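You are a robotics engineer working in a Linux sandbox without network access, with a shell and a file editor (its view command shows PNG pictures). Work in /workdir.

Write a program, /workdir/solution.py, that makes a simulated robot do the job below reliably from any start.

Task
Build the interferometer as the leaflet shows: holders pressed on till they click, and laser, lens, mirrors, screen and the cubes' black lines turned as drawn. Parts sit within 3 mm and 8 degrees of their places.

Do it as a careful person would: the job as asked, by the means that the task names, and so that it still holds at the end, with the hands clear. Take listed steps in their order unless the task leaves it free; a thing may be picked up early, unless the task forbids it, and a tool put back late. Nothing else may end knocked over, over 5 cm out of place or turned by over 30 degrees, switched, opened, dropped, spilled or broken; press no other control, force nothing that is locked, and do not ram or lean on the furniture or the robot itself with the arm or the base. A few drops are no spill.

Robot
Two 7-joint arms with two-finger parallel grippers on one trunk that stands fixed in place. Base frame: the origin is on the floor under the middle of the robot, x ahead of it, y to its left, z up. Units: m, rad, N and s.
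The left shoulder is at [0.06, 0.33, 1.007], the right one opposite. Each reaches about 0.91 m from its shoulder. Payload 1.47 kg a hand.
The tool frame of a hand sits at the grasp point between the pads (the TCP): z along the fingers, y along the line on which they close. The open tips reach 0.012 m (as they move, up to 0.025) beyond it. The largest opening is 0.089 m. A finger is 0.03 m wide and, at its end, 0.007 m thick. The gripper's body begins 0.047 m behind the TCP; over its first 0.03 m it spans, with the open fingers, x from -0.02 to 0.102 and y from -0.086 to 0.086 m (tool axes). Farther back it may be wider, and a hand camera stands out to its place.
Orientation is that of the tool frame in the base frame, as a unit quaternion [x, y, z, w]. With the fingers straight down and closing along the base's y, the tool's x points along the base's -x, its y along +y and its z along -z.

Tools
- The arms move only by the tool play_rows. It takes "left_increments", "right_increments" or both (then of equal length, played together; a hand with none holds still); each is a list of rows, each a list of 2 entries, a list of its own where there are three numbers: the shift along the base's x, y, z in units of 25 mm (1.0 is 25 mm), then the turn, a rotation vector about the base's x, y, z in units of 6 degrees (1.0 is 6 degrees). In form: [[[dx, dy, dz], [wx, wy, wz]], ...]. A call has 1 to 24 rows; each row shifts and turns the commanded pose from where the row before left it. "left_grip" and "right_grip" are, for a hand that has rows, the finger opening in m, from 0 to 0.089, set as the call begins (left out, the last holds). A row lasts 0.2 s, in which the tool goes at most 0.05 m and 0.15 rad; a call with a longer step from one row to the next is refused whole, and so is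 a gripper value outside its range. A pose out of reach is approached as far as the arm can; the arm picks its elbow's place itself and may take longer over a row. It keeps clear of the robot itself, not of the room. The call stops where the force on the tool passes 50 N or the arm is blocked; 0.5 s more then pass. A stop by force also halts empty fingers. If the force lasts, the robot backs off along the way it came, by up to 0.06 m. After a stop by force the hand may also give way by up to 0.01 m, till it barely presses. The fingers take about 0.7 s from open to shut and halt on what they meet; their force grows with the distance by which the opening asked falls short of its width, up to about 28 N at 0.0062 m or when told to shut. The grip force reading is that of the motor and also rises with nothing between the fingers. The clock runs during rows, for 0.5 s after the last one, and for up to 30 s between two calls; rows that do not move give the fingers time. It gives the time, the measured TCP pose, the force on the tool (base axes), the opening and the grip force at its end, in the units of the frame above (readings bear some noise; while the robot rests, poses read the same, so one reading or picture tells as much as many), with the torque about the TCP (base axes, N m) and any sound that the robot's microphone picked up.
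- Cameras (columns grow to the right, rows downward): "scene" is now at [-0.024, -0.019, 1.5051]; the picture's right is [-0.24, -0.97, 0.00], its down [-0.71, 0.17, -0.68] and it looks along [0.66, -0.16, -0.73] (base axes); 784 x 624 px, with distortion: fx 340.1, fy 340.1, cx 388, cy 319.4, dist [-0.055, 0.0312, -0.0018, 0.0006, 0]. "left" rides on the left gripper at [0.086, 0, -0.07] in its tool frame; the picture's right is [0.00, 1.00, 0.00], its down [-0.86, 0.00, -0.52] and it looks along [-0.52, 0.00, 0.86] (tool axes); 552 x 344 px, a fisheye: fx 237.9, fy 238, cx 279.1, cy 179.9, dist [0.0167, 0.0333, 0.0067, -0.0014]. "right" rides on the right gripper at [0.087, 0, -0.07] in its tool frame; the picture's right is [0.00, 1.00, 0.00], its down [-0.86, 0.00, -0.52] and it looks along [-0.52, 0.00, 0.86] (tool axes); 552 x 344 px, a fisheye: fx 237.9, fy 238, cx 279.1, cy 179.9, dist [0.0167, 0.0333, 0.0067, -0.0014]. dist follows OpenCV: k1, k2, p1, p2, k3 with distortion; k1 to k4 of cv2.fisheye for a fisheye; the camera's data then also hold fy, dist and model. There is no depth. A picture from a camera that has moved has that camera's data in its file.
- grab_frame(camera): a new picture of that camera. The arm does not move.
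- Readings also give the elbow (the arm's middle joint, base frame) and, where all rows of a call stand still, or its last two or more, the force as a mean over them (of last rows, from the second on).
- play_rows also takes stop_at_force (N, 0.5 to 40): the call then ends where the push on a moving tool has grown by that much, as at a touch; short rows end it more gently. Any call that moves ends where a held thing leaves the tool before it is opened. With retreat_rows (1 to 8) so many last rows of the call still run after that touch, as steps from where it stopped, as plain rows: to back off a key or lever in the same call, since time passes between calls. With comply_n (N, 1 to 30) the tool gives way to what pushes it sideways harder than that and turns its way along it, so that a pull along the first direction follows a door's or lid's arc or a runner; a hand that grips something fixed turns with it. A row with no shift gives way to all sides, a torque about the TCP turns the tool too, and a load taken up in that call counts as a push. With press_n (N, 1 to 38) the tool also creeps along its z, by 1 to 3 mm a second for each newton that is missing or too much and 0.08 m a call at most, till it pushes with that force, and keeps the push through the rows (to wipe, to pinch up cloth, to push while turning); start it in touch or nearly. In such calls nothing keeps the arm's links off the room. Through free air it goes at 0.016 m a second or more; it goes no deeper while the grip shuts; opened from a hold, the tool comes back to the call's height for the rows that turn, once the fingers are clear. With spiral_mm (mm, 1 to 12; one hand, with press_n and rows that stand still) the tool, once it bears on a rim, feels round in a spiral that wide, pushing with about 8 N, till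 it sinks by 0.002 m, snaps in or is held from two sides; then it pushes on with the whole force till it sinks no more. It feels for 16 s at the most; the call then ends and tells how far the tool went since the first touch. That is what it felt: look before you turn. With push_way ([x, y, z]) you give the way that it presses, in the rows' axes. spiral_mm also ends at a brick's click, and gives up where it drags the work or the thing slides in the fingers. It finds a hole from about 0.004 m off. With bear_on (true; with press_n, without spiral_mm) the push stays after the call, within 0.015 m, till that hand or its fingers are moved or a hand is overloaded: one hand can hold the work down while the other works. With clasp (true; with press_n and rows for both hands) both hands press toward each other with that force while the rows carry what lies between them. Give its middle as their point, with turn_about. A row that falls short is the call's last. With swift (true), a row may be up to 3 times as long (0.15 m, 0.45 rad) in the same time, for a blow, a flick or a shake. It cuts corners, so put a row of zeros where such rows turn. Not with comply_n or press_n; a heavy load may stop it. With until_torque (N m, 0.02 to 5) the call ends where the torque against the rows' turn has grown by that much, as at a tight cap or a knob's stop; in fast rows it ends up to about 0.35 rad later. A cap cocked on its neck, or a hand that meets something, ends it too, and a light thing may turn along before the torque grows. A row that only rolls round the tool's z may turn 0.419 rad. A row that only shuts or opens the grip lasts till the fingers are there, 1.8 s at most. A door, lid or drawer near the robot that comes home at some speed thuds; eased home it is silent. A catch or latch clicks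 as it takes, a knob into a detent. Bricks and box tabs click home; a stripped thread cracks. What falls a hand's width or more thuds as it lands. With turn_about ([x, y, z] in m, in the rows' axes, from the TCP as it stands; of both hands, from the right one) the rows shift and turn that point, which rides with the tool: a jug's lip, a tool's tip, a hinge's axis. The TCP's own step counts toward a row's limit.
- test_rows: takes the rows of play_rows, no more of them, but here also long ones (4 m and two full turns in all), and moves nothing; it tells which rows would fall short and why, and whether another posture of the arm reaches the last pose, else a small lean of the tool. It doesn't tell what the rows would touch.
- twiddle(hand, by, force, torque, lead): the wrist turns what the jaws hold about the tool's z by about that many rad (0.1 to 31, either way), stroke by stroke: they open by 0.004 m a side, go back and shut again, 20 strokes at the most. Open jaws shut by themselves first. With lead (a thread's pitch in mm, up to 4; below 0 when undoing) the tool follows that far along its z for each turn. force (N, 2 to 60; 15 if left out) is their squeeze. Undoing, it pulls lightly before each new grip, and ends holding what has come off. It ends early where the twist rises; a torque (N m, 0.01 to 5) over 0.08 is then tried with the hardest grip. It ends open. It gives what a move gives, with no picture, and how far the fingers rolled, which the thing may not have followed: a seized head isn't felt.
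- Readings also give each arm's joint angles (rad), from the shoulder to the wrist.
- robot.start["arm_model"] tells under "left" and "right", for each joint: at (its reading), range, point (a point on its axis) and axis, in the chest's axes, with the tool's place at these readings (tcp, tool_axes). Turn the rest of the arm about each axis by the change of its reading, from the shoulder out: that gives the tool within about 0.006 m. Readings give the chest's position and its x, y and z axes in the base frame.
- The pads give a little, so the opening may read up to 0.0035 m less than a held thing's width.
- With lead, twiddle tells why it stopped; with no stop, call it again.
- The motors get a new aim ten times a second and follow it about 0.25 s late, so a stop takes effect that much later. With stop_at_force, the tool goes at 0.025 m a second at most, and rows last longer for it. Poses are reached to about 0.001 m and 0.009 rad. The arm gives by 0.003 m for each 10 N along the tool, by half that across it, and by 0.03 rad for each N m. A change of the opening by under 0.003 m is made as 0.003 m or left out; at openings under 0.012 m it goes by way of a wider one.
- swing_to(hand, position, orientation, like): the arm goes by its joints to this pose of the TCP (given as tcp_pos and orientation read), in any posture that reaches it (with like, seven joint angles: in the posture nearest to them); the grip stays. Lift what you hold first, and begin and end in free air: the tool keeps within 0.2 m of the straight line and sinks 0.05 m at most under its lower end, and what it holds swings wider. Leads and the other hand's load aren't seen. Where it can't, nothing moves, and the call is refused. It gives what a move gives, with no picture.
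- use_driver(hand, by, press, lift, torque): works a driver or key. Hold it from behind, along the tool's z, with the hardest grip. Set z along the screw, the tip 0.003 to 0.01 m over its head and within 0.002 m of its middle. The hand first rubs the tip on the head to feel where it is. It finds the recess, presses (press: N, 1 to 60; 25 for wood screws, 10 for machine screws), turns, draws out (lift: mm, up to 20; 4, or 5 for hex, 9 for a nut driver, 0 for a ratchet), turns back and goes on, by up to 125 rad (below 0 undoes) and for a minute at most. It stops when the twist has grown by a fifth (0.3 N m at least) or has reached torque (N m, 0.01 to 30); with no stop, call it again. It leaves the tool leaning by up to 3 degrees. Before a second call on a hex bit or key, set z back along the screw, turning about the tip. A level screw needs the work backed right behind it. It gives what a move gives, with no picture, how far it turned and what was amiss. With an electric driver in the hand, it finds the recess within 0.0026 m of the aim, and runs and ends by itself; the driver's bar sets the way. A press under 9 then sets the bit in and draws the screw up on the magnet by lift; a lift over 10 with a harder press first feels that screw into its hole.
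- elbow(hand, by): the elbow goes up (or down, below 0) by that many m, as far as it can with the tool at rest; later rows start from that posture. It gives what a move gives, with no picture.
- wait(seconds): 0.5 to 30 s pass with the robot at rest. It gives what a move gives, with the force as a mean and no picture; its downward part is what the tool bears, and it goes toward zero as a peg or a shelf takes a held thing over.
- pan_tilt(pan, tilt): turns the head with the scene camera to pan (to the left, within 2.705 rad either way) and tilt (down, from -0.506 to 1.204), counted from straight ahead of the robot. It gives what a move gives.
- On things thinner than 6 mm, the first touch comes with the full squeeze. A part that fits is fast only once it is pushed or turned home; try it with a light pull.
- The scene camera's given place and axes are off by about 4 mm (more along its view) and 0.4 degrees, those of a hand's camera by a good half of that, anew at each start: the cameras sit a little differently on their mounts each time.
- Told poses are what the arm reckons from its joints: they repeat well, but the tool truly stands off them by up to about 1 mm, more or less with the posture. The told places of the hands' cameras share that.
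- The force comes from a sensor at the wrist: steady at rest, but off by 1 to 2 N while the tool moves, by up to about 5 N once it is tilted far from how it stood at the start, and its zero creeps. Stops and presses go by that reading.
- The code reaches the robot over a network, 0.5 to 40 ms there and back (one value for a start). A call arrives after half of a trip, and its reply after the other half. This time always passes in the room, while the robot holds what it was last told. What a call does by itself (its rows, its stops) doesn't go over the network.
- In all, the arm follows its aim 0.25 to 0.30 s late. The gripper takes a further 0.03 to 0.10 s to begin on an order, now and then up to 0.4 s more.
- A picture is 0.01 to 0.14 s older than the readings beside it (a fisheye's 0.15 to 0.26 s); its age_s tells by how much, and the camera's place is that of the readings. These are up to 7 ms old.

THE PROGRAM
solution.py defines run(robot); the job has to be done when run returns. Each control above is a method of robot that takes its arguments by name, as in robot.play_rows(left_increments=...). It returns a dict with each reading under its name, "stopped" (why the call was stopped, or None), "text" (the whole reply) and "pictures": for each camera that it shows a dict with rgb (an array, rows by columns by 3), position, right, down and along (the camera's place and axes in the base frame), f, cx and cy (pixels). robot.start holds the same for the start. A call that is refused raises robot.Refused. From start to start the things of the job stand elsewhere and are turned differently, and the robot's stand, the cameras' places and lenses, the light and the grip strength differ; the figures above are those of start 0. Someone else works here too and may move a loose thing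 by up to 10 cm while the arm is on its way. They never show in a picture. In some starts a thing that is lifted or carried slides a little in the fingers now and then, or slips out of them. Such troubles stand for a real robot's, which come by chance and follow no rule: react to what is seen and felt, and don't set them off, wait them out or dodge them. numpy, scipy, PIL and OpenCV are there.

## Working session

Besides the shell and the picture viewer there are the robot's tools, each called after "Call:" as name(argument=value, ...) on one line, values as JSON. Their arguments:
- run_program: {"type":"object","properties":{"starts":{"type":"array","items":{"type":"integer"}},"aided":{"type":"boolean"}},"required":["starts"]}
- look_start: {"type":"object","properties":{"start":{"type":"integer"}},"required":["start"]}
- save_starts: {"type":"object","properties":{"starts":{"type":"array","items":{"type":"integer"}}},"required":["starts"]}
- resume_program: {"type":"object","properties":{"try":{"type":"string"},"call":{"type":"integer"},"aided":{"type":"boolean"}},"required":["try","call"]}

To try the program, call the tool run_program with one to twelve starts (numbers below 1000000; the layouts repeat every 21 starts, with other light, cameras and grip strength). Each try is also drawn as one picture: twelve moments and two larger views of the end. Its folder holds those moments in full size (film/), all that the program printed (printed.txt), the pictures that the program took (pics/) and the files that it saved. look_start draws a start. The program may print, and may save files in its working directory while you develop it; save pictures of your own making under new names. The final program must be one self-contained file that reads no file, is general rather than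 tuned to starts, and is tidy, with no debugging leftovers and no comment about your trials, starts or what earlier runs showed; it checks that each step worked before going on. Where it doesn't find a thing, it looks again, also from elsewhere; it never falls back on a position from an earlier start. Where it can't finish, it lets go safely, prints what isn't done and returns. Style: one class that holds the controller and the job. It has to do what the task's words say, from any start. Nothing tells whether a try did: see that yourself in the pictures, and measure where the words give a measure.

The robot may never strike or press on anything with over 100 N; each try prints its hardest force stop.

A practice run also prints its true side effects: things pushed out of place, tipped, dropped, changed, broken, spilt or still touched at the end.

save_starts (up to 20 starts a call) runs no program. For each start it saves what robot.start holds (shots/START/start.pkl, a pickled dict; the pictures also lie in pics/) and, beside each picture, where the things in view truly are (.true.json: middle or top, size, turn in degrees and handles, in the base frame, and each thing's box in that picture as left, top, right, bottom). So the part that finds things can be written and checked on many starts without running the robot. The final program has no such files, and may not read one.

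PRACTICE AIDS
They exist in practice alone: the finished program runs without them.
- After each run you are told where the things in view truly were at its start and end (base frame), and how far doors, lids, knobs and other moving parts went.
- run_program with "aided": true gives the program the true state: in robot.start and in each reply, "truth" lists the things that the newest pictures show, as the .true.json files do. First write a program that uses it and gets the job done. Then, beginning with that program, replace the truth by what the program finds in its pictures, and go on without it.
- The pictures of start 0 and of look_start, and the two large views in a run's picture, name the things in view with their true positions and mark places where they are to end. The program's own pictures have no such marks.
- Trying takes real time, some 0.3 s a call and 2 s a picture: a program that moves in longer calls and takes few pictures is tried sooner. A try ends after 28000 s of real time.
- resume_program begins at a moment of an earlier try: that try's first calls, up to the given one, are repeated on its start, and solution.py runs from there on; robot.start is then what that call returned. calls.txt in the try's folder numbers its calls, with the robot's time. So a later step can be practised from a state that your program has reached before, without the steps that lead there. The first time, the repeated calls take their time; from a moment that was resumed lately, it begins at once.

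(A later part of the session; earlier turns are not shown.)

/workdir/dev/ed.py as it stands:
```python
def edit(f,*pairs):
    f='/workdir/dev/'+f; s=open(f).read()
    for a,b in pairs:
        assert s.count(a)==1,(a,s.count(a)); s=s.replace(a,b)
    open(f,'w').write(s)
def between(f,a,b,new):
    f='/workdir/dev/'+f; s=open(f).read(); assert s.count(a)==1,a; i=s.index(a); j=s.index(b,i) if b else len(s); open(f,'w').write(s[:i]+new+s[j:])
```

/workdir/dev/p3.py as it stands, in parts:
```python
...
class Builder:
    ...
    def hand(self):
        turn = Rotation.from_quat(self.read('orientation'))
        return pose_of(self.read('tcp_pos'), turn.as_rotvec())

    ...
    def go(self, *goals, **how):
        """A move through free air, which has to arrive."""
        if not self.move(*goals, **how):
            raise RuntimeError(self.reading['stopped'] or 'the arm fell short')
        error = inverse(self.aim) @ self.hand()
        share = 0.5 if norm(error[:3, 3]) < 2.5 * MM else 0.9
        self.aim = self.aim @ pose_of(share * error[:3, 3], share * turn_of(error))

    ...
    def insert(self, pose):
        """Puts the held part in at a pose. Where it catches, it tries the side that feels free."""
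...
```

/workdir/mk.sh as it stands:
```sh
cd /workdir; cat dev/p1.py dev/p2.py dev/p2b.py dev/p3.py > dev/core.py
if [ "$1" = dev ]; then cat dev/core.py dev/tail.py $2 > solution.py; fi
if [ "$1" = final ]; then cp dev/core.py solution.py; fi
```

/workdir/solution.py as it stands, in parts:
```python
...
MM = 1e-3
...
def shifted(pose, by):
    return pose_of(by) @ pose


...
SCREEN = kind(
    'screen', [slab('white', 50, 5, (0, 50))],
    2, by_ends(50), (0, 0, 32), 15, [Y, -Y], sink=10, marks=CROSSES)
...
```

```bash
cd /workdir && sed -n 480,951p dev/p3.py
```

```text
        return list(filter(None, plans))

    def plan(self, step, start, points, most=3):
        """The first hold on a part's best way to its place, with so many stopovers at most."""
        @cache
        def moves(rest):
            holds = pinches(step.kind, (start, goals[rest][0]), self.floor_under,
                            exact=rest == 0 or most < 3)
            return self.stopovers(self.shortlist(holds, start, points), goals[rest], points)

        def whole_way(hold):
            onward = self.plan(step, hold.stopover, points, stops - 1)
            return onward and changed(hold, cost=hold.cost + STOPOVER_COST + onward.cost)

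        best = self.plan_fit(step, start, points)
        for stops in range(1, most + 1):
            if not best or best.cost > (stops + 0.2) * 1.5 * STOPOVER_COST:
                goals = list(self.resting_places(step, points))
                rests = range(len(goals) if stops > 1 or step.kind in TOPPLING else 1)
                firsts = one_of_each_turn(by_cost(sum(map(moves, rests), [])), 'stopover')
                ways = islice(filter(None, map(whole_way, firsts)), 12 // stops ** 2)
                best = next(by_cost(list(filter(None, [best, *ways]))), None)
        return best

    def remoteness(self, hold):
        """A toll on stopovers that are far from the right arm."""
        return 100 * max(0, norm((hold.stopover[:3, 3] - self.shoulders['right'])[:2]) - 0.66)

    def plan_pass(self, part, points):
        """The best hold by which to lay a part, much as it lies now, on a free spot, or None."""
        foot = np.array([*middle_of(part)[:2], points_of([part])[:, 2].min()])
        goals = [turned(shifted(part.pose, spot - foot), spot, angle * DEG * Z)
                 for spot in self.free_spots(points) for angle in range(0, 360, 30)]
        holds = pinches(part.kind, [part.pose], self.floor_under, exact=False)
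        holds = self.shortlist(holds, part.pose, points)
        return next(by_cost(self.stopovers(holds, goals, points), self.remoteness), None)

    def plan_drag(self, part, points):
        """The best hold by which to drag a part to where it is easier to take, or None."""
        def is_free(shift):
            moved = own + shift
            return (around.query(moved)[0].min() > gap and self.bench_margin(moved.mean(0)) > margin
                    and (moved[:, 2] - self.floor_under(moved)).min() > sunk)

        def sweep(hold):
            poses = np.linspace(part.pose, hold.stopover, 12)
            return np.mean([self.effort(pose, hold, points) for pose in poses])

        def trouble(hold):
            goal = hold.stopover
            holds = pinches(part.kind, [goal], self.floor_under, exact=False)
            best = next(self.easiest(holds, goal, points), Record(cost=25))
            return best.cost + 30 * norm((goal - part.pose)[:3, 3])

        own, around = points_of([part]), KDTree(points)
        gap = min(around.query(own)[0].min() - MM, 4 * MM)
        sunk = min((own[:, 2] - self.floor_under(own)).min(), 0) - 2 * MM
        margin = min(self.bench_margin(own.mean(0)), 0.05)
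        goals = []
        for angle in np.arange(0, 360, 22.5) * DEG + yaw_of(self.board):
            shifts = np.arange(1, 29)[:, None] * put(upright(0 * Z, angle), 2.5 * MM * X)
            way = list(takewhile(is_free, shifts))
            goals += [shifted(part.pose, shift) for shift in way[7::10]]
        plans = self.stopovers(self.shortlist(touches(part), part.pose, points, 30), goals, points)
        return next(by_cost(plans, self.remoteness, sweep, trouble), None)

    def plans(self, step, part):
        """The ways to get on with a part, as an arm and a hold or None, the better ones first.

        A part that cannot be taken where it lies, or that keeps eluding the fingers, is passed
        over by the left hand or dragged.
        """
        points, left = self.obstacles(part), copy(self)
        left.side = 'left'
        if self.misses % 5 != 3 or self.is_seated(part.pose):
            yield 'right', self.plan(step, settled(part), points)
        if not self.is_seated(part.pose):
            yield 'left', left.plan_pass(part, points)
            yield 'right', self.plan_drag(part, points)
            yield 'left', left.plan_drag(part, points)
        yield 'right', self.misses > 3 and self.plan_pass(part, points)

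    def choose(self, step):
        """The part for a step, its arm and its hold: one on the board, else the farthest ready."""
        def rank(part):
            place, points = middle_of(part), self.obstacles(part)
            ready = is_standing(part.pose) and self.plan_fit(step, settled(part), points)
            return not self.is_on_board(place), not ready, -norm((place - self.shoulder)[:2])

        self.use_arm('right')
        if self.missing(step.kind):
            self.find(step)
        for part in sorted(self.loose(step.kind), key=rank):
            for side, hold in self.plans(step, part):
                if hold:
                    return part, side, hold
        for part in self.loose(step.kind):
            self.lose(part)
        raise RuntimeError('none was found that can be taken')

    # ------------------------------------------------------------ handling

    def above(self, part, hand):
        """The pose over a grasp in which the fingers just clear the part."""
        tips = put(hand, corners_of(finger_boxes(self.hold.width)))[:, 2].min()
        return shifted(hand, (points_of([part])[:, 2].max() + 0.018 - tips) * Z)

    def approach(self, step):
        """Chooses a part for a step and a hold, brings the open hand over it and measures it."""
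        for _ in range(4):
            part, side, self.hold = self.choose(step)
            model, start, board = step.kind, settled(part), self.board
            self.use_arm(side)
            self.travel(self.above(part, start @ self.hold.hand), opening=self.hold.opening)
            view, guesses, spread = changed(self.look(), colour_weight=0.6), [part.pose], RESTING
            shown = showing(model, start, aimed(view, self.others(part), start[:3, 3]))[2]
            if side == 'left' or shown < 0.3:
                return part
            if model is MIRROR and is_standing(start) and not self.is_on_board(start[:3, 3]):
                guesses = spun(model, start, (0, 180))
            if model is MOUNT and is_standing(start):
                spread = (6, 6, 0.5, 2, 0.5, 8)
            score, pose = best_of(locate(model, guess, [view], self.others(part), 0.008, 10, spread)
                                  for guess in guesses)
            if (score < (LIKE if self.misses else 1.5 * LIKE)
                    or self.is_seated(start) and not is_near(part.pose, pose, np.inf)):
                break
            part.pose = pose
            if model is HOLDER and abs(start[2, 2]) > 0.99:
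                part.pose = shifted(start, (pose - start)[:3, 3])
            if is_near(start, settled(part)) and is_near(board, self.board, gap=0.01):
                return part
        self.lose(part)
        raise RuntimeError('it is not where it was')

    def is_gripping(self):
        return -4 * MM < self.read('width') - self.hold.width < 2.5 * MM

    def take(self, part):
        """Grips a part that lies under the open hand. The pads centre it and turn it square."""
        hand = settled(part) @ self.hold.hand
        self.go_exactly(self.above(part, hand), 2 * MM)
        if self.move(hand, stride=0.005, touch=6):
            self.go_exactly(hand, 1.2 * MM)
        if norm((self.hand() - hand)[:3, 3]) > 3.5 * MM:
            self.lose(part)
            raise RuntimeError('the fingers met something')
        grip = inverse(self.hand()) @ part.pose
        self.set_fingers(self.hold.width - 0.01)
        if not self.is_gripping():
            self.set_fingers(max(self.hold.opening, self.read('width') + 0.008))
            self.lose(part)
            raise RuntimeError('the grip is not as wide as the part')
        pads = grip @ self.hold.hand @ pose_of(0.012 * Z)
        grip = turned(grip, pads[:3, 3], np.cross(pads[:3, 1], Y))
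        self.grip = self.first_grip = shifted(grip, -pads[1, 3] * Y)
        self.held, self.misses = part, 0

    def drag(self, part):
        """Draws a part along the table under the fingertips."""
        hand = part.pose @ self.hold.hand
        shift = (self.hold.stopover - part.pose)[:3, 3] * [1, 1, 0]
        self.go_exactly(self.above(part, hand), 2 * MM)
        self.lose(part)
        if self.move(shifted(hand, -6 * MM * Z), stride=0.003, touch=3):
            raise RuntimeError('it was not felt')
        self.bear_down(4 * MM)
        self.move(shifted(self.aim, shift), stride=0.005, touch=15)
        self.ease()
        self.go(shifted(self.aim, 0.03 * Z), stride=0.012)
        self.misses += 1

    def measure_grip(self, view):
        """Measures how the held part sits between the fingers."""
        model, taken = self.held.kind, view.hand @ self.first_grip
        view = aimed(view, self.others(), put(taken, model.contact))
        self.held.pose = locate_held(model, taken, self.hold.width, view, 0.3 if self.misses else 1)
        self.grip = inverse(view.hand) @ self.held.pose

    def hand_for(self, pose, height=0.0):
        """The hand's pose that has the held part at some height over a pose."""
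        return shifted(pose, height * Z) @ inverse(self.grip)

    def hover(self, pose):
        """Brings the held part over a pose and measures it there. Gives the view."""
        self.travel(self.hand_for(pose, self.held.kind.sink + 0.035), stride=0.03)
        if not self.is_gripping():
            raise RuntimeError('it has slipped out')
        view = self.look()
        self.measure_grip(view)
        return view

    def seat(self, step, spin):
        """The pose in which a step's part goes onto what stands on its stud."""
        goal, below = self.drawn(step, spin), self.stack(step.stud)
        if len(below) < 2:
            return goal
        post = below[-1]
        place = put(post.pose, post.kind.seat * Z)
        return upright((*place[:2], goal[2, 3]), yaw_of(goal) + self.askew(post))

    def askew(self, part):
        """How far a part is turned from the way that its step has it."""
        return wrap(yaw_of(part.pose) - yaw_of(self.drawn(part.step)), 2 * np.pi / part.kind.ways)

    def sees_seat(self, step, view):
        """Whether a view shows what is to bear the held part. It notes a post that has turned."""
        below = self.stack(step.stud)
        if not below:
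            return view.board is not None
        base = below[-1]
        things = self.others(base) + [self.held]
        score, pose = locate(base.kind, base.pose, [view], things, 0.002, 30, SEATED)
        if score > 1.5 * LIKE and base.kind.ways and not is_near(base.pose, pose, 3 * DEG):
            base.pose = pose
        return view.board is not None or score > 1.5 * LIKE

    def carry(self, step):
        """Brings the held part over its place and measures both. Gives the spin to put it in at."""
        for attempt in range(4):
            effort, spin = self.best_spin(step, self.hold, self.obstacles(self.held))
            if effort == np.inf:
                raise RuntimeError('it cannot be put in as it is held')
            seat = self.seat(step, spin)
            if not self.sees_seat(step, self.hover(seat)) and not attempt:
                self.find_board()
            elif is_near(seat, self.seat(step, spin)):
                return spin
        raise RuntimeError('it keeps moving')

    def short_of(self, pose):
        """How far the held part is above a pose."""
        if not self.is_gripping():
            raise RuntimeError('it has slipped out')
        return (self.hand() - self.hand_for(pose))[2, 3]

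    def touch_down(self, pose):
        """Lowers the held part to a pose, or a little past it. Tells whether it met something."""
        return not self.move(self.hand_for(pose, -8 * MM), stride=0.005, touch=4)

    def bear_down(self, by):
        """Pushes the held part down by a step. Tells whether the arm went on unstopped.

        The arm gives under load and would push outward, so the step leans toward the shoulder
        and follows the sideways force.
        """
        down = -Z - 0.3 * unit((self.aim[:3, 3] - self.shoulder) * [1, 1, 0])
        push = by * down + 0.15 * MM * self.force() * [1, 1, 0]
        return self.move(shifted(self.aim, push), stride=0.004)

    def is_fast(self, pose):
        """Whether the held part is down at a pose and withstands a light pull there."""
        self.ease()
        return self.short_of(pose) < 4 * MM and not self.move(
            shifted(self.hand(), 0.015 * Z), stride=0.003, touch=7)

    def click_on(self, pose):
        """Presses the held holder onto the stud at a pose. Tells whether it clicked, or is fast."""
        self.touch_down(pose)
        unstopped = True
        while 'snap' not in self.reading['text']:
            if not unstopped or self.force()[2] > 43 or self.short_of(pose) < -0.018:
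                return self.is_fast(pose)
            unstopped = self.bear_down(7 * MM if self.force()[2] < 25 else 4 * MM)
        return True

    def is_in(self, pose):
        return abs(self.short_of(pose)) < max(0.5 * self.held.kind.sink, 3 * MM)

    def sink_in(self, pose):
        """Lowers the held part into its seat, pushing where it catches. Tells whether it is in."""
        touched = self.touch_down(pose)
        for _ in range(6):
            short = self.short_of(pose)
            if short < 2 * MM or self.force()[2] > 12 or not self.bear_down(5 * MM):
                break
            if self.short_of(pose) < short - 2 * MM and self.force()[2] < 4:
                self.touch_down(pose)
        return touched and self.is_in(pose)

    def ease_off(self, middle):
        """Eases off a rim. Tells by the torque where the held part bore on it, from its middle."""
        force, torque = self.read('force'), self.read('torque')
        self.ease()
        force, torque = force - self.read('force'), torque - self.read('torque')
        return np.cross(Z, torque - np.cross(middle - self.hand()[:3, 3], force)) / max(force[2], 8)

    def has_slid_in(self, pose):
        """Measures the grip anew. Tells whether the part is in, as it has slid in the fingers."""
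        grip = self.grip
        self.measure_grip(self.look())
        if self.is_in(pose):
            return True
        if self.short_of(pose) < 0:  # it cannot be below its seat, so the picture has misled
            self.grip = grip
        return False

    def insert(self, pose):
        """Puts the held part in at a pose. Where it catches, it tries the side that feels free."""
        model, offsets = self.held.kind, lattice(np.arange(-8, 8.1, 0.5), range(-2, 3))
        doubts = np.abs(offsets) @ [0.4, 1, 0]
        offsets = put(upright(0 * Z, heading_of(self.aim)), offsets * MM)
        self.go(self.hand_for(pose, model.sink + 0.004), stride=0.005, touch=5)
        for _ in range(7):
            offset = offsets[doubts.argmin()]
            goal = shifted(pose, offset)
            self.go_exactly(self.hand_for(goal, model.sink + 0.004), stride=0.01)
            if self.click_on(goal) if model is HOLDER else self.sink_in(goal):
                return
            catch = self.ease_off(put(pose, model.sink * Z))
            doubts += 4 * np.exp(-(norm(offsets - offset) / (1.2 * MM)) ** 2)
            if model is not HOLDER:
                doubts += np.clip(unit(offsets - offset) @ catch / (5 * MM), -1.5, 1.5)
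                if self.has_slid_in(goal):
                    return
        raise RuntimeError('it does not go home')

    def centre(self, step, spin):
        """Turns the seated part as drawn, and moves it off the walls of its seat.

        A part that touches a wall springs back when it is let go, and may stay leaning. A mirror
        is drawn forward a little, which rights its mount: that is heavy at the back.
        """
        pose = self.drawn(step, spin) @ pose_of(-1.2 * MM * Y * (step.kind is MIRROR))
        goal = self.hand_for(pose, self.short_of(pose))
        for _ in range(6):
            self.go(goal, stride=0.006, rests=3)
            error, push = (self.hand() - goal)[:3, 3], self.force() * [1, 1, 0]
            if norm(push) > 1:
                goal = shifted(goal, error + 0.8 * MM * unit(push))
            elif abs(error @ pose[:3, 1]) < 0.45 * MM:
                break

    def release(self, pose):
        """Lets go of the part that rests at a pose, and draws back."""
        part = self.held
        self.ease()
        self.set_fingers(self.hold.opening)
        self.held, part.pose = None, pose
        self.go(self.above(part, self.aim), stride=0.012, rests=3)

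    def set_down(self, step, pose):
        """Sets the held part down, on the table or in a socket, to take it anew."""
        part, board = self.held, self.board
        self.hover(pose)
        if not is_near(board, self.board, gap=0.01):
            raise RuntimeError('the board has moved')
        if self.is_on_board(pose[:3, 3]):
            pose = upright(self.drawn(step)[:3, 3], yaw_of(pose))
        if self.is_seated(pose):
            self.insert(pose)
        else:
            self.go_exactly(self.hand_for(pose, 0.012))
            self.move(self.hand_for(pose, -0.02), stride=0.004, touch=3)
        self.release(pose)
        self.lose(part)

    def put_away(self, step):
        """Sets the held part down: standing or lying if it can be, else just as it hangs."""
        points, plans = self.obstacles(self.held), []
        for goals in self.resting_places(step, points):
            plans += [changed(plan, cost=plan.cost + 5 * (not is_standing(goals[0])))
                      for plan in self.stopovers([self.hold], goals, points)]
        plan = next(by_cost(plans, lambda plan: self.chance.uniform(0, 2 * self.misses)), None)
        if plan and self.misses < 5:
            return self.set_down(step, plan.stopover)
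        spot = self.chance.choice(self.free_spots(points)[:3])
        hand = hand_pose(spot, self.bearing(spot), 15 * DEG)
        return self.set_down(step, shifted(hand, (spot[2] - self.lowest(hand)) * Z) @ self.grip)

    def check(self, part, step, views):
        """Books a part if it sits as drawn, by the views or else by a closer look all round."""
        spin, top = yaw_of(part.pose) - yaw_of(self.drawn(step)), pose_of(step.kind.height * Z)
        spin -= wrap(spin, 2 * np.pi / step.kind.ways)
        for closer in (False, True):
            if closer:
                views = self.look_around(put(part.pose, step.kind.middle))
            goal = self.drawn(step, spin)
            score, pose = locate_seated(step.kind, goal, views, self.others(part))
            if score > LIKE and is_near(goal @ top, pose @ top, 5 * DEG):
                part.pose, part.step = pose, step
                return True
        part.pose, part.step = pose, None
        if score < 1.8 * LIKE:
            self.lose(part)
        return False

    def build(self, step):
        """Does an entry of the leaflet, or moves its part on toward that."""
        if not self.held:
            part = self.approach(step)
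            if not self.hold.width:
                return self.drag(part)
            self.take(part)
            if self.hold.stopover is not None:
                return self.set_down(step, self.hold.stopover)
        elif self.misses > 1:
            return self.put_away(step)
        part, spin = self.held, self.carry(step)
        self.insert(self.seat(step, spin))
        if step.kind is HOLDER:
            part.step = step
            return self.release(self.drawn(step, spin))
        self.centre(step, spin)
        self.release(self.drawn(step, spin))
        if not self.check(part, step, [self.look()]):
            raise RuntimeError('it does not sit as drawn')

    def inspect(self):
        """Looks at the top part on each stud. What doesn't sit as drawn is to be done again."""
        views = [self.look_at(self.on_board(x, y, 0.06), 0.19)
                 for x, y in ((-0.07, -0.075), (0.075, -0.06), (0.1, 0.04))]
        for stud in STUDS:
            part = self.stack(stud)[-1]
            nearest = sorted(views, key=lambda view: norm((view.pose - part.pose)[:3, 3]))
            self.check(part, part.step, nearest[:2])

    def recover(self):
        """Gets the hand clear after a mishap."""
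        self.ease()
        self.misses += 1
        if self.held and not self.is_gripping():
            self.held.pose = self.hand() @ self.grip
            self.lose(self.held)
            self.held = None
        self.move(self.clear(self.aim), stride=0.012)

    def attempt(self, what, action, *arguments):
        """Does something. Where that goes wrong, it says so, recovers and gives None."""
        try:
            return action(*arguments)
        except (RuntimeError, self.robot.Refused) as trouble:
            print(f'{what}: {trouble}')
            self.recover()
            return None

    def assemble(self):
        """Works through the leaflet in its order, till all is done or one entry keeps failing.

        An entry that gives trouble waits for the others in its picture, which makes room.
        """
        tries = [0] * len(STEPS)
        while self.undone() and max(tries) < TRIES and self.misses < MISSES:
            if not self.held:
                step = min(self.undone(), key=lambda s: (s.picture, tries[STEPS.index(s)] // 4))
            tries[STEPS.index(step)] += 1
            self.attempt(name_of(step), self.build, step)
            if not self.undone():
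                self.attempt('the last look', self.inspect)
        for _ in range(3):
            if self.held:
                self.attempt('letting go', self.put_away, step)

    def prepare(self):
        """Finds the board and the parts. Tells whether there are any."""
        self.survey(self.calibrate())
        return bool(self.parts)

    def run(self):
        if any(self.attempt('the first look', self.prepare) for _ in range(6)):
            self.assemble()
        self.move(shifted(self.clear(self.aim), 0.05 * Z))
        for step in self.undone():
            print('not done:', name_of(step))


def name_of(step):
    return f'the {step.kind.name} for the {step.stud}'


def run(robot):
    Builder(robot).run()
```

```bash
cd /workdir && cp -r dev dev_bak039 && python3 - <<'E'
import sys; sys.path.insert(0,'dev')
from ed import *
edit('p3.py',
('''        A part that touches a wall springs back when it is let go, and may stay leaning. A mirror
        is drawn forward a little, which rights its mount: that is heavy at the back.
        """
''','''        A part that touches a wall springs back when it is let go, and may stay leaning. The screen
        is eased off the floor, so that its foot follows. A mirror is drawn forward a little, which
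        rights its mount: that is heavy at the back.
        """
        if step.kind is SCREEN:
            self.go(shifted(self.hand(), 1.5 * MM * Z), stride=0.006, rests=3)
'''))
E
sh mk.sh final && python3 dev/lint.py && wc -l solution.py && tail -8 solution.py && python3 -c "import solution" && grep -n "open(\|import os\|pickle\|truth" solution.py | head
```

```text
unused globals []
unknown attrs set() unused set()
long lines []
2121 solution.py


def name_of(step):
    return f'the {step.kind.name} for the {step.stud}'


def run(robot):
    Builder(robot).run()
```

Call:
run_program(starts=[104,111,112,113,114,115,116,117,118,119])

```text
start 104: the program ran to its end; ended at 624 s after 337 calls; force stops 0; side effects: none; picture: runs/040_start104/film.png
truly, at the start (base frame, m): breadboard middle [0.736, -0.255, 0.752], turned -104.0 degrees; laser cradle middle [0.76, 0.041, 0.773], turned -94.0 degrees; lens post middle [0.755, -0.048, 0.785], turned -94.0 degrees; cube table middle [0.611, -0.04, 0.773], turned -94.0 degrees; kinematic mount middle [0.693, -0.045, 0.783], turned -94.0 degrees; kinematic mount middle [0.699, 0.045, 0.783], turned -94.0 degrees; cube table middle [0.827, -0.053, 0.773], turned -94.0 degrees; screen clip middle [0.617, 0.05, 0.775], turned -94.0 degrees; laser module middle [0.549, -0.343, 0.752], turned -127.0 degrees; beam splitter cube middle [0.558, -0.16, 0.752], turned -88.0 degrees; mirror slide middle [0.592, -0.606, 0.763], turned -94.0 degrees; beam splitter cube middle [0.548, -0.279, 0.752], turned -105.0 degrees; mirror slide middle [0.656, -0.61, 0.763], turned -94.0 degrees; viewing screen middle [0.721, -0.614, 0.77], turned -94.0 degrees; click-on post holder middle [0.538,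 -0.45, 0.761], turned -66.0 degrees; click-on post holder middle [0.627, -0.471, 0.761], turned -117.0 degrees
truly, at the end (base frame, m): breadboard middle [0.736, -0.255, 0.752], turned -104.0 degrees; laser cradle middle [0.687, -0.128, 0.797], turned -103.0 degrees; lens post middle [0.67, -0.201, 0.809], turned -13.0 degrees; cube table middle [0.652, -0.273, 0.797], turned -14.0 degrees; kinematic mount middle [0.627, -0.351, 0.807], turned 121.0 degrees; kinematic mount middle [0.732, -0.287, 0.807], turned -58.0 degrees; cube table middle [0.707, -0.364, 0.797], turned -13.0 degrees; screen clip middle [0.78, -0.382, 0.799], turned -104.0 degrees; laser module middle [0.686, -0.133, 0.832], turned -103.0 degrees; beam splitter cube middle [0.708, -0.364, 0.832], turned -103.0 degrees; mirror slide middle [0.633, -0.348, 0.838], turned 121.0 degrees; beam splitter cube middle [0.653, -0.273, 0.832], turned -104.0 degrees; mirror slide middle [0.725, -0.292, 0.838], turned -58.0 degrees; viewing screen middle [0.781, -0.382, 0.845], turned -104.0 degrees; click-on post holder middle [0.687, -0.128, 0.778], turned -22.0 degrees; click-on post holder middle [0.652, -0.274, 0.778], turned -106.0 degrees

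start 111: the program ran to its end; ended at 677 s after 366 calls; force stops 2, the hardest at 50 N; side effects: none; picture: runs/040_start111/film.png
truly, at the start (base frame, m): breadboard middle [0.727, -0.193, 0.752], turned -88.0 degrees; laser cradle middle [0.714, 0.111, 0.773], turned -88.0 degrees; lens post middle [0.717, 0.021, 0.785], turned -88.0 degrees; cube table middle [0.573, 0.016, 0.773], turned -88.0 degrees; kinematic mount middle [0.655, 0.019, 0.783], turned -88.0 degrees; kinematic mount middle [0.652, 0.109, 0.783], turned -88.0 degrees; cube table middle [0.789, 0.024, 0.773], turned -88.0 degrees; screen clip middle [0.57, 0.106, 0.775], turned -88.0 degrees; laser module middle [0.538, -0.262, 0.752], turned -108.0 degrees; beam splitter cube middle [0.543, -0.111, 0.752], turned -106.0 degrees; mirror slide middle [0.61, -0.55, 0.763], turned -88.0 degrees; beam splitter cube middle [0.541, -0.18, 0.752], turned -58.0 degrees; mirror slide middle [0.675, -0.548, 0.763], turned -88.0 degrees; viewing screen middle [0.74, -0.545, 0.77], turned -88.0 degrees; click-on post holder middle [0.597, -0.382, 0.761], turned -88.0 degrees; click-on post holder middle [0.657, -0.406, 0.761], turned -93.0 degrees
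truly, at the end (base frame, m): breadboard middle [0.727, -0.193, 0.752], turned -88.0 degrees; laser cradle middle [0.646, -0.084, 0.797], turned -88.0 degrees; lens post middle [0.649, -0.159, 0.809], turned 2.0 degrees; cube table middle [0.652, -0.233, 0.797], turned 2.0 degrees; kinematic mount middle [0.649, -0.315, 0.807], turned 137.0 degrees; kinematic mount middle [0.732, -0.224, 0.807], turned -39.0 degrees; cube table middle [0.728, -0.306, 0.797], turned -178.0 degrees; screen clip middle [0.805, -0.303, 0.799], turned -87.0 degrees; laser module middle [0.646, -0.089, 0.832], turned -87.0 degrees; beam splitter cube middle [0.727, -0.306, 0.833], turned 92.0 degrees; mirror slide middle [0.655, -0.309, 0.838], turned 137.0 degrees; beam splitter cube middle [0.652, -0.234, 0.832], turned 92.0 degrees; mirror slide middle [0.726, -0.231, 0.838], turned -39.0 degrees; viewing screen middle [0.805, -0.303, 0.845], turned -87.0 degrees; click-on post holder middle [0.646, -0.084, 0.778], turned -77.0 degrees; click-on post holder middle [0.652, -0.234, 0.778], turned -87.0 degrees

start 112: the program ran to its end; ended at 940 s after 459 calls; force stops 0; side effects: none; picture: runs/040_start112/film.png
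truly, at the start (base frame, m): breadboard middle [0.746, -0.167, 0.752], turned -96.0 degrees; laser cradle middle [0.708, 0.13, 0.773], turned -85.0 degrees; lens post middle [0.716, 0.04, 0.785], turned -85.0 degrees; cube table middle [0.573, 0.026, 0.773], turned -85.0 degrees; kinematic mount middle [0.655, 0.034, 0.783], turned -85.0 degrees; kinematic mount middle [0.646, 0.124, 0.783], turned -85.0 degrees; cube table middle [0.788, 0.047, 0.773], turned -85.0 degrees; screen clip middle [0.565, 0.116, 0.775], turned -85.0 degrees; laser module middle [0.564, -0.291, 0.752], turned -84.0 degrees; beam splitter cube middle [0.558, -0.078, 0.752], turned -65.0 degrees; mirror slide middle [0.641, -0.537, 0.763], turned -85.0 degrees; beam splitter cube middle [0.568, -0.183, 0.752], turned -84.0 degrees; mirror slide middle [0.706, -0.531, 0.763], turned -85.0 degrees; viewing screen middle [0.77, -0.524, 0.77], turned -85.0 degrees; click-on post holder middle [0.57, -0.381, 0.761], turned -103.0 degrees; click-on post holder middle [0.64, -0.396, 0.761], turned -63.0 degrees
truly, at the end (base frame, m): breadboard middle [0.746, -0.167, 0.752], turned -96.0 degrees; laser cradle middle [0.682, -0.047, 0.797], turned -97.0 degrees; lens post middle [0.674, -0.122, 0.809], turned -6.0 degrees; cube table middle [0.666, -0.196, 0.797], turned -6.0 degrees; kinematic mount middle [0.651, -0.276, 0.807], turned 128.0 degrees; kinematic mount middle [0.748, -0.198, 0.807], turned -52.0 degrees; cube table middle [0.731, -0.279, 0.798], turned -6.0 degrees; screen clip middle [0.807, -0.287, 0.799], turned -95.0 degrees; laser module middle [0.682, -0.052, 0.832], turned -96.0 degrees; beam splitter cube middle [0.731, -0.279, 0.833], turned -96.0 degrees; mirror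 slide middle [0.658, -0.27, 0.838], turned 128.0 degrees; beam splitter cube middle [0.666, -0.196, 0.832], turned -96.0 degrees; mirror slide middle [0.742, -0.202, 0.838], turned -52.0 degrees; viewing screen middle [0.807, -0.287, 0.845], turned -95.0 degrees; click-on post holder middle [0.674, -0.122, 0.778], turned -83.0 degrees; click-on post holder middle [0.658, -0.271, 0.778], turned -77.0 degrees
the holder for the near mirror: stopped in row 5 (right hand): the held thing left the tool; the commanded pose is now the measured one
the screen for the screen: it is not where it was
the mirror slide for the far mirror: it does not sit as drawn

start 113: the program ran to its end; ended at 795 s after 407 calls; force stops 2, the hardest at 50 N; side effects: none; picture: runs/040_start113/film.png
truly, at the start (base frame, m): breadboard middle [0.741, -0.235, 0.752], turned -86.0 degrees; laser cradle middle [0.719, 0.075, 0.773], turned -89.0 degrees; lens post middle [0.72, -0.015, 0.785], turned -89.0 degrees; cube table middle [0.576, -0.017, 0.773], turned -89.0 degrees; kinematic mount middle [0.658, -0.016, 0.783], turned -89.0 degrees; kinematic mount middle [0.657, 0.074, 0.783], turned -89.0 degrees; cube table middle [0.792, -0.014, 0.773], turned -89.0 degrees; screen clip middle [0.575, 0.073, 0.775], turned -89.0 degrees; laser module middle [0.549, -0.317, 0.752], turned -69.0 degrees; beam splitter cube middle [0.557, -0.102, 0.752], turned -109.0 degrees; mirror slide middle [0.599, -0.584, 0.763], turned -89.0 degrees; beam splitter cube middle [0.572, -0.248, 0.752], turned -80.0 degrees; mirror slide middle [0.664, -0.583, 0.763], turned -89.0 degrees; viewing screen middle [0.729, -0.582, 0.77], turned -89.0 degrees; click-on post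 holder middle [0.562, -0.441, 0.761], turned -118.0 degrees; click-on post holder middle [0.633, -0.429, 0.761], turned -103.0 degrees
truly, at the end (base frame, m): breadboard middle [0.741, -0.235, 0.752], turned -86.0 degrees; laser cradle middle [0.656, -0.129, 0.797], turned -85.0 degrees; lens post middle [0.661, -0.204, 0.809], turned 5.0 degrees; cube table middle [0.667, -0.278, 0.797], turned 5.0 degrees; kinematic mount middle [0.667, -0.36, 0.807], turned 140.0 degrees; kinematic mount middle [0.747, -0.266, 0.807], turned -41.0 degrees; cube table middle [0.747, -0.347, 0.797], turned -176.0 degrees; screen clip middle [0.822, -0.342, 0.799], turned -86.0 degrees; laser module middle [0.657, -0.134, 0.832], turned -85.0 degrees; beam splitter cube middle [0.748, -0.347, 0.832], turned -86.0 degrees; mirror slide middle [0.672, -0.353, 0.838], turned 140.0 degrees; beam splitter cube middle [0.667, -0.278, 0.832], turned 95.0 degrees; mirror slide middle [0.741, -0.273, 0.838], turned -41.0 degrees; viewing screen middle [0.822, -0.343, 0.845], turned -86.0 degrees; click-on post holder middle [0.656, -0.129, 0.778], turned -87.0 degrees; click-on post holder middle [0.667, -0.278, 0.778], turned -104.0 degrees
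the holder for the second cube: stopped in row 7 (right hand): the held thing left the tool; the commanded pose is now the measured one
the holder for the near mirror: it is not where it was

start 114: the program ran to its end; ended at 652 s after 355 calls; force stops 1, the hardest at 50 N; side effects: none; picture: runs/040_start114/film.png
truly, at the start (base frame, m): breadboard middle [0.636, -0.323, 0.752], turned -104.0 degrees; laser cradle middle [0.72, -0.034, 0.773], turned -101.0 degrees; lens post middle [0.703, -0.122, 0.785], turned -101.0 degrees; cube table middle [0.561, -0.095, 0.773], turned -101.0 degrees; kinematic mount middle [0.642, -0.111, 0.783], turned -101.0 degrees; kinematic mount middle [0.659, -0.022, 0.783], turned -101.0 degrees; cube table middle [0.773, -0.136, 0.773], turned -101.0 degrees; screen clip middle [0.578, -0.007, 0.775], turned -101.0 degrees; laser module middle [0.443, -0.37, 0.752], turned -100.0 degrees; beam splitter cube middle [0.488, -0.241, 0.752], turned -91.0 degrees; mirror slide middle [0.469, -0.655, 0.763], turned -101.0 degrees; beam splitter cube middle [0.468, -0.303, 0.752], turned -105.0 degrees; mirror slide middle [0.533, -0.667, 0.763], turned -101.0 degrees; viewing screen middle [0.597, -0.679, 0.77], turned -101.0 degrees; click-on post holder middle [0.473, -0.503, 0.761], turned -106.0 degrees; click-on post holder middle [0.54, -0.509, 0.761], turned -70.0 degrees
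truly, at the end (base frame, m): breadboard middle [0.636, -0.323, 0.752], turned -104.0 degrees; laser cradle middle [0.589, -0.196, 0.797], turned -103.0 degrees; lens post middle [0.57, -0.269, 0.809], turned -14.0 degrees; cube table middle [0.554, -0.341, 0.797], turned -14.0 degrees; kinematic mount middle [0.527, -0.418, 0.807], turned 121.0 degrees; kinematic mount middle [0.634, -0.354, 0.807], turned -59.0 degrees; cube table middle [0.607, -0.432, 0.797], turned -14.0 degrees; screen clip middle [0.68, -0.45, 0.799], turned -104.0 degrees; laser module middle [0.587, -0.2, 0.832], turned -103.0 degrees; beam splitter cube middle [0.608, -0.431, 0.832], turned 76.0 degrees; mirror slide middle [0.535, -0.414, 0.838], turned 121.0 degrees; beam splitter cube middle [0.555, -0.342, 0.833], turned -104.0 degrees; mirror slide middle [0.627, -0.359, 0.838], turned -59.0 degrees; viewing screen middle [0.681, -0.45, 0.845], turned -104.0 degrees; click-on post holder middle [0.588, -0.196, 0.778], turned -62.0 degrees; click-on post holder middle [0.553, -0.341, 0.779], turned -55.0 degrees

start 115: the program ran to its end; ended at 619 s after 330 calls; force stops 0; side effects: none; picture: runs/040_start115/film.png
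truly, at the start (base frame, m): breadboard middle [0.694, -0.273, 0.752], turned -96.0 degrees; laser cradle middle [0.733, 0.032, 0.773], turned -94.0 degrees; lens post middle [0.726, -0.057, 0.785], turned -94.0 degrees; cube table middle [0.582, -0.046, 0.773], turned -94.0 degrees; kinematic mount middle [0.664, -0.053, 0.783], turned -94.0 degrees; kinematic mount middle [0.671, 0.037, 0.783], turned -94.0 degrees; cube table middle [0.798, -0.063, 0.773], turned -94.0 degrees; screen clip middle [0.589, 0.043, 0.775], turned -94.0 degrees; laser module middle [0.507, -0.359, 0.752], turned -75.0 degrees; beam splitter cube middle [0.529, -0.179, 0.752], turned -90.0 degrees; mirror slide middle [0.554, -0.613, 0.763], turned -94.0 degrees; beam splitter cube middle [0.536, -0.261, 0.752], turned -84.0 degrees; mirror slide middle [0.619, -0.618, 0.763], turned -94.0 degrees; viewing screen middle [0.684, -0.623, 0.77], turned -94.0 degrees; click-on post holder middle [0.542, -0.48, 0.761], turned -89.0 degrees; click-on post holder middle [0.6, -0.457, 0.761], turned -99.0 degrees
truly, at the end (base frame, m): breadboard middle [0.694, -0.273, 0.752], turned -96.0 degrees; laser cradle middle [0.629, -0.153, 0.797], turned -96.0 degrees; lens post middle [0.621, -0.228, 0.809], turned -6.0 degrees; cube table middle [0.614, -0.303, 0.797], turned -6.0 degrees; kinematic mount middle [0.599, -0.383, 0.807], turned 130.0 degrees; kinematic mount middle [0.695, -0.304, 0.807], turned -50.0 degrees; cube table middle [0.68, -0.385, 0.797], turned -5.0 degrees; screen clip middle [0.755, -0.393, 0.799], turned -96.0 degrees; laser module middle [0.628, -0.158, 0.832], turned -96.0 degrees; beam splitter cube middle [0.68, -0.384, 0.832], turned -95.0 degrees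; mirror slide middle [0.606, -0.377, 0.838], turned 129.0 degrees; beam splitter cube middle [0.614, -0.302, 0.832], turned -96.0 degrees; mirror slide middle [0.69, -0.309, 0.838], turned -50.0 degrees; viewing screen middle [0.755, -0.393, 0.845], turned -96.0 degrees; click-on post holder middle [0.629, -0.153, 0.778], turned -62.0 degrees; click-on post holder middle [0.613, -0.302, 0.778], turned -135.0 degrees

start 116: the program ran to its end; ended at 660 s after 369 calls; force stops 2, the hardest at 50 N; side effects: none; picture: runs/040_start116/film.png
truly, at the start (base frame, m): breadboard middle [0.677, -0.326, 0.752], turned -101.0 degrees; laser cradle middle [0.725, -0.022, 0.773], turned -97.0 degrees; lens post middle [0.714, -0.111, 0.785], turned -97.0 degrees; cube table middle [0.571, -0.094, 0.773], turned -97.0 degrees; kinematic mount middle [0.653, -0.104, 0.783], turned -97.0 degrees; kinematic mount middle [0.664, -0.014, 0.783], turned -97.0 degrees; cube table middle [0.786, -0.12, 0.773], turned -97.0 degrees; screen clip middle [0.582, -0.004, 0.775], turned -97.0 degrees; laser module middle [0.512, -0.349, 0.752], turned -94.0 degrees; beam splitter cube middle [0.53, -0.221, 0.752], turned -69.0 degrees; mirror slide middle [0.518, -0.658, 0.763], turned -97.0 degrees; beam splitter cube middle [0.496, -0.266, 0.752], turned -104.0 degrees; mirror slide middle [0.582, -0.666, 0.763], turned -97.0 degrees; viewing screen middle [0.647, -0.674, 0.77], turned -97.0 degrees; click-on post holder middle [0.494, -0.519, 0.761], turned -77.0 degrees; click-on post holder middle [0.599, -0.515, 0.761], turned -97.0 degrees
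truly, at the end (base frame, m): breadboard middle [0.677, -0.326, 0.752], turned -101.0 degrees; laser cradle middle [0.622, -0.201, 0.797], turned -101.0 degrees; lens post middle [0.608, -0.274, 0.809], turned -10.0 degrees; cube table middle [0.594, -0.348, 0.797], turned -10.0 degrees; kinematic mount middle [0.573, -0.426, 0.807], turned 124.0 degrees; kinematic mount middle [0.675, -0.357, 0.807], turned -56.0 degrees; cube table middle [0.653, -0.436, 0.797], turned -11.0 degrees; screen clip middle [0.727, -0.45, 0.799], turned -101.0 degrees; laser module middle [0.621, -0.206, 0.832], turned -101.0 degrees; beam splitter cube middle [0.654, -0.435, 0.832], turned -101.0 degrees; mirror slide middle [0.58, -0.422, 0.838], turned 124.0 degrees; beam splitter cube middle [0.594, -0.348, 0.832], turned -100.0 degrees; mirror slide middle [0.668, -0.362, 0.838], turned -56.0 degrees; viewing screen middle [0.727, -0.45, 0.845], turned -101.0 degrees; click-on post holder middle [0.608, -0.274, 0.778], turned -59.0 degrees; click-on post holder middle [0.58, -0.422, 0.778], turned -83.0 degrees

start 117: the program ran to its end; ended at 690 s after 375 calls; force stops 0; side effects: none; picture: runs/040_start117/film.png
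truly, at the start (base frame, m): breadboard middle [0.665, -0.341, 0.752], turned -109.0 degrees; laser cradle middle [0.725, -0.036, 0.773], turned -101.0 degrees; lens post middle [0.709, -0.124, 0.785], turned -101.0 degrees; cube table middle [0.567, -0.098, 0.773], turned -101.0 degrees; kinematic mount middle [0.648, -0.113, 0.783], turned -101.0 degrees; kinematic mount middle [0.664, -0.024, 0.783], turned -101.0 degrees; cube table middle [0.78, -0.137, 0.773], turned -101.0 degrees; screen clip middle [0.584, -0.009, 0.775], turned -101.0 degrees; laser module middle [0.491, -0.375, 0.752], turned -108.0 degrees; beam splitter cube middle [0.508, -0.227, 0.752], turned -77.0 degrees; mirror slide middle [0.478, -0.658, 0.763], turned -101.0 degrees; beam splitter cube middle [0.493, -0.309, 0.752], turned -115.0 degrees; viewing screen middle [0.605, -0.682, 0.77], turned -101.0 degrees; click-on post holder middle [0.461, -0.477, 0.761], turned -90.0 degrees; click-on post holder middle [0.523, -0.528, 0.761], turned -117.0 degrees; click-on post holder middle [0.636, -0.551, 0.761], turned -119.0 degrees
truly, at the end (base frame, m): breadboard middle [0.665, -0.341, 0.752], turned -109.0 degrees; laser cradle middle [0.63, -0.209, 0.797], turned -110.0 degrees; lens post middle [0.605, -0.28, 0.809], turned -19.0 degrees; cube table middle [0.58, -0.351, 0.797], turned -20.0 degrees; kinematic mount middle [0.548, -0.425, 0.807], turned 116.0 degrees; kinematic mount middle [0.658, -0.372, 0.807], turned -63.0 degrees; cube table middle [0.626, -0.447, 0.797], turned -19.0 degrees; screen clip middle [0.697, -0.472, 0.799], turned -109.0 degrees; laser module middle [0.629, -0.214, 0.832], turned -110.0 degrees; beam splitter cube middle [0.626, -0.446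, 0.832], turned -110.0 degrees; mirror slide middle [0.556, -0.421, 0.838], turned 116.0 degrees; beam splitter cube middle [0.58, -0.351, 0.832], turned -110.0 degrees; mirror slide middle [0.651, -0.377, 0.838], turned -64.0 degrees; viewing screen middle [0.697, -0.472, 0.845], turned -109.0 degrees; click-on post holder middle [0.63, -0.21, 0.778], turned -23.0 degrees; click-on post holder middle [0.58, -0.351, 0.778], turned -84.0 degrees
the holder for the laser: stopped in row 5 (right hand): the held thing left the tool; the commanded pose is now the measured one

start 118: the program ran to its end; ended at 695 s after 367 calls; force stops 0; side effects: none; picture: runs/040_start118/film.png
truly, at the start (base frame, m): breadboard middle [0.748, -0.202, 0.752], turned -94.0 degrees; laser cradle middle [0.728, 0.093, 0.773], turned -91.0 degrees; lens post middle [0.727, 0.003, 0.785], turned -91.0 degrees; cube table middle [0.583, 0.005, 0.773], turned -91.0 degrees; kinematic mount middle [0.665, 0.004, 0.783], turned -91.0 degrees; kinematic mount middle [0.666, 0.094, 0.783], turned -91.0 degrees; cube table middle [0.799, 0.003, 0.773], turned -91.0 degrees; screen clip middle [0.584, 0.095, 0.775], turned -91.0 degrees; laser module middle [0.585, -0.308, 0.752], turned -92.0 degrees; beam splitter cube middle [0.569, -0.117, 0.752], turned -82.0 degrees; mirror slide middle [0.593, -0.562, 0.763], turned -91.0 degrees; beam splitter cube middle [0.539, -0.218, 0.752], turned -95.0 degrees; mirror slide middle [0.658, -0.563, 0.763], turned -91.0 degrees; viewing screen middle [0.723, -0.564, 0.77], turned -91.0 degrees; click-on post holder middle [0.58, -0.405, 0.761], turned -75.0 degrees; click-on post holder middle [0.644, -0.405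, 0.761], turned -85.0 degrees
truly, at the end (base frame, m): breadboard middle [0.748, -0.202, 0.752], turned -94.0 degrees; laser cradle middle [0.68, -0.084, 0.797], turned -95.0 degrees; lens post middle [0.674, -0.159, 0.809], turned -4.0 degrees; cube table middle [0.668, -0.234, 0.797], turned -5.0 degrees; kinematic mount middle [0.657, -0.314, 0.807], turned 131.0 degrees; kinematic mount middle [0.75, -0.234, 0.807], turned -49.0 degrees; cube table middle [0.738, -0.314, 0.797], turned -4.0 degrees; screen clip middle [0.812, -0.32, 0.799], turned -94.0 degrees; laser module middle [0.68, -0.089, 0.832], turned -95.0 degrees; beam splitter cube middle [0.738, -0.314, 0.832], turned -94.0 degrees; mirror slide middle [0.663, -0.309, 0.838], turned 131.0 degrees; beam splitter cube middle [0.668, -0.234, 0.832], turned -95.0 degrees; mirror slide middle [0.743, -0.239, 0.838], turned -49.0 degrees; viewing screen middle [0.813, -0.32, 0.845], turned -94.0 degrees; click-on post holder middle [0.674, -0.159, 0.778], turned -54.0 degrees; click-on post holder middle [0.663, -0.308, 0.778], turned -43.0 degrees
the holder for the near mirror: it is not where it was

start 119: the program ran to its end; ended at 2245 s after 794 calls; force stops 1, the hardest at 50 N; side effects: none; picture: runs/040_start119/film.png
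truly, at the start (base frame, m): breadboard middle [0.742, -0.25, 0.752], turned -98.0 degrees; laser cradle middle [0.737, 0.058, 0.773], turned -93.0 degrees; lens post middle [0.732, -0.032, 0.785], turned -93.0 degrees; cube table middle [0.588, -0.024, 0.773], turned -93.0 degrees; kinematic mount middle [0.67, -0.028, 0.783], turned -93.0 degrees; kinematic mount middle [0.675, 0.061, 0.783], turned -93.0 degrees; cube table middle [0.804, -0.036, 0.773], turned -93.0 degrees; screen clip middle [0.593, 0.066, 0.775], turned -93.0 degrees; laser module middle [0.547, -0.288, 0.752], turned -125.0 degrees; beam splitter cube middle [0.557, -0.082, 0.752], turned -71.0 degrees; mirror slide middle [0.57, -0.591, 0.763], turned -93.0 degrees; beam splitter cube middle [0.584, -0.228, 0.752], turned -97.0 degrees; mirror slide middle [0.635, -0.594, 0.763], turned -93.0 degrees; viewing screen middle [0.7, -0.598, 0.77], turned -93.0 degrees; click-on post holder middle [0.543, -0.424, 0.761], turned -67.0 degrees; click-on post holder middle [0.606, -0.435, 0.761], turned -82.0 degrees
truly, at the end (base frame, m): breadboard middle [0.742, -0.25, 0.752], turned -98.0 degrees; laser cradle middle [0.68, -0.128, 0.797], turned -97.0 degrees; lens post middle [0.67, -0.202, 0.809], turned 172.0 degrees; cube table middle [0.725, -0.361, 0.797], turned 173.0 degrees; kinematic mount middle [0.742, -0.281, 0.807], turned -52.0 degrees; kinematic mount middle [0.643, -0.356, 0.807], turned 127.0 degrees; cube table middle [0.66, -0.276, 0.797], turned 82.0 degrees; screen clip middle [0.799, -0.371, 0.799], turned -97.0 degrees; laser module middle [0.679, -0.133, 0.832], turned -97.0 degrees; beam splitter cube middle [0.725, -0.36, 0.832], turned -97.0 degrees;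 mirror slide middle [0.65, -0.351, 0.838], turned 127.0 degrees; beam splitter cube middle [0.661, -0.276, 0.832], turned 82.0 degrees; mirror slide middle [0.735, -0.286, 0.838], turned -52.0 degrees; viewing screen middle [0.8, -0.371, 0.845], turned -97.0 degrees; click-on post holder middle [0.67, -0.202, 0.778], turned -43.0 degrees; click-on post holder middle [0.65, -0.351, 0.778], turned -84.0 degrees
the holder for the screen: stopped in row 6 (right hand): the held thing left the tool; the commanded pose is now the measured one
the holder for the far mirror: it is not where it was
the holder for the laser: stopped in row 8 (right hand): the held thing left the tool; the commanded pose is now the measured one
the lens post for the lens: stopped in row 6 (right hand): the held thing left the tool; the commanded pose is now the measured one
the cube table for the second cube: it is not where it was
the kinematic mount for the far mirror: stopped in row 5 (right hand): the held thing left the tool; the commanded pose is now the measured one
```

```bash
cd /workdir && ls runs/040_start119 runs/040_start119/film && cat runs/040_start119/printed.txt && grep -c -i snap runs/040_start*/calls.txt; head -5 runs/040_start104/calls.txt
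```

```text
runs/040_start119:
calls.txt
film
film.png
pics
printed.txt
solution.py

runs/040_start119/film:
00_0s.png
01_37s.png
02_125s.png
03_209s.png
04_340s.png
05_473s.png
06_603s.png
07_920s.png
08_1344s.png
09_1682s.png
10_1981s.png
11_2245s.png
the holder for the screen: stopped in row 6 (right hand): the held thing left the tool; the commanded pose is now the measured one
the holder for the far mirror: it is not where it was
the holder for the laser: stopped in row 8 (right hand): the held thing left the tool; the commanded pose is now the measured one
the lens post for the lens: stopped in row 6 (right hand): the held thing left the tool; the commanded pose is now the measured one
the cube table for the second cube: it is not where it was
the kinematic mount for the far mirror: stopped in row 5 (right hand): the held thing left the tool; the commanded pose is now the measured one
runs/040_start104/calls.txt:0
runs/040_start111/calls.txt:0
runs/040_start112/calls.txt:0
runs/040_start113/calls.txt:0
runs/040_start114/calls.txt:0
runs/040_start115/calls.txt:0
runs/040_start116/calls.txt:0
runs/040_start117/calls.txt:0
runs/040_start118/calls.txt:0
runs/040_start119/calls.txt:0
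1 4.0 s play_rows
2 7.3 s swing_to
3 8.7 s play_rows
4 8.7 s grab_frame
5 13.8 s play_rows
```

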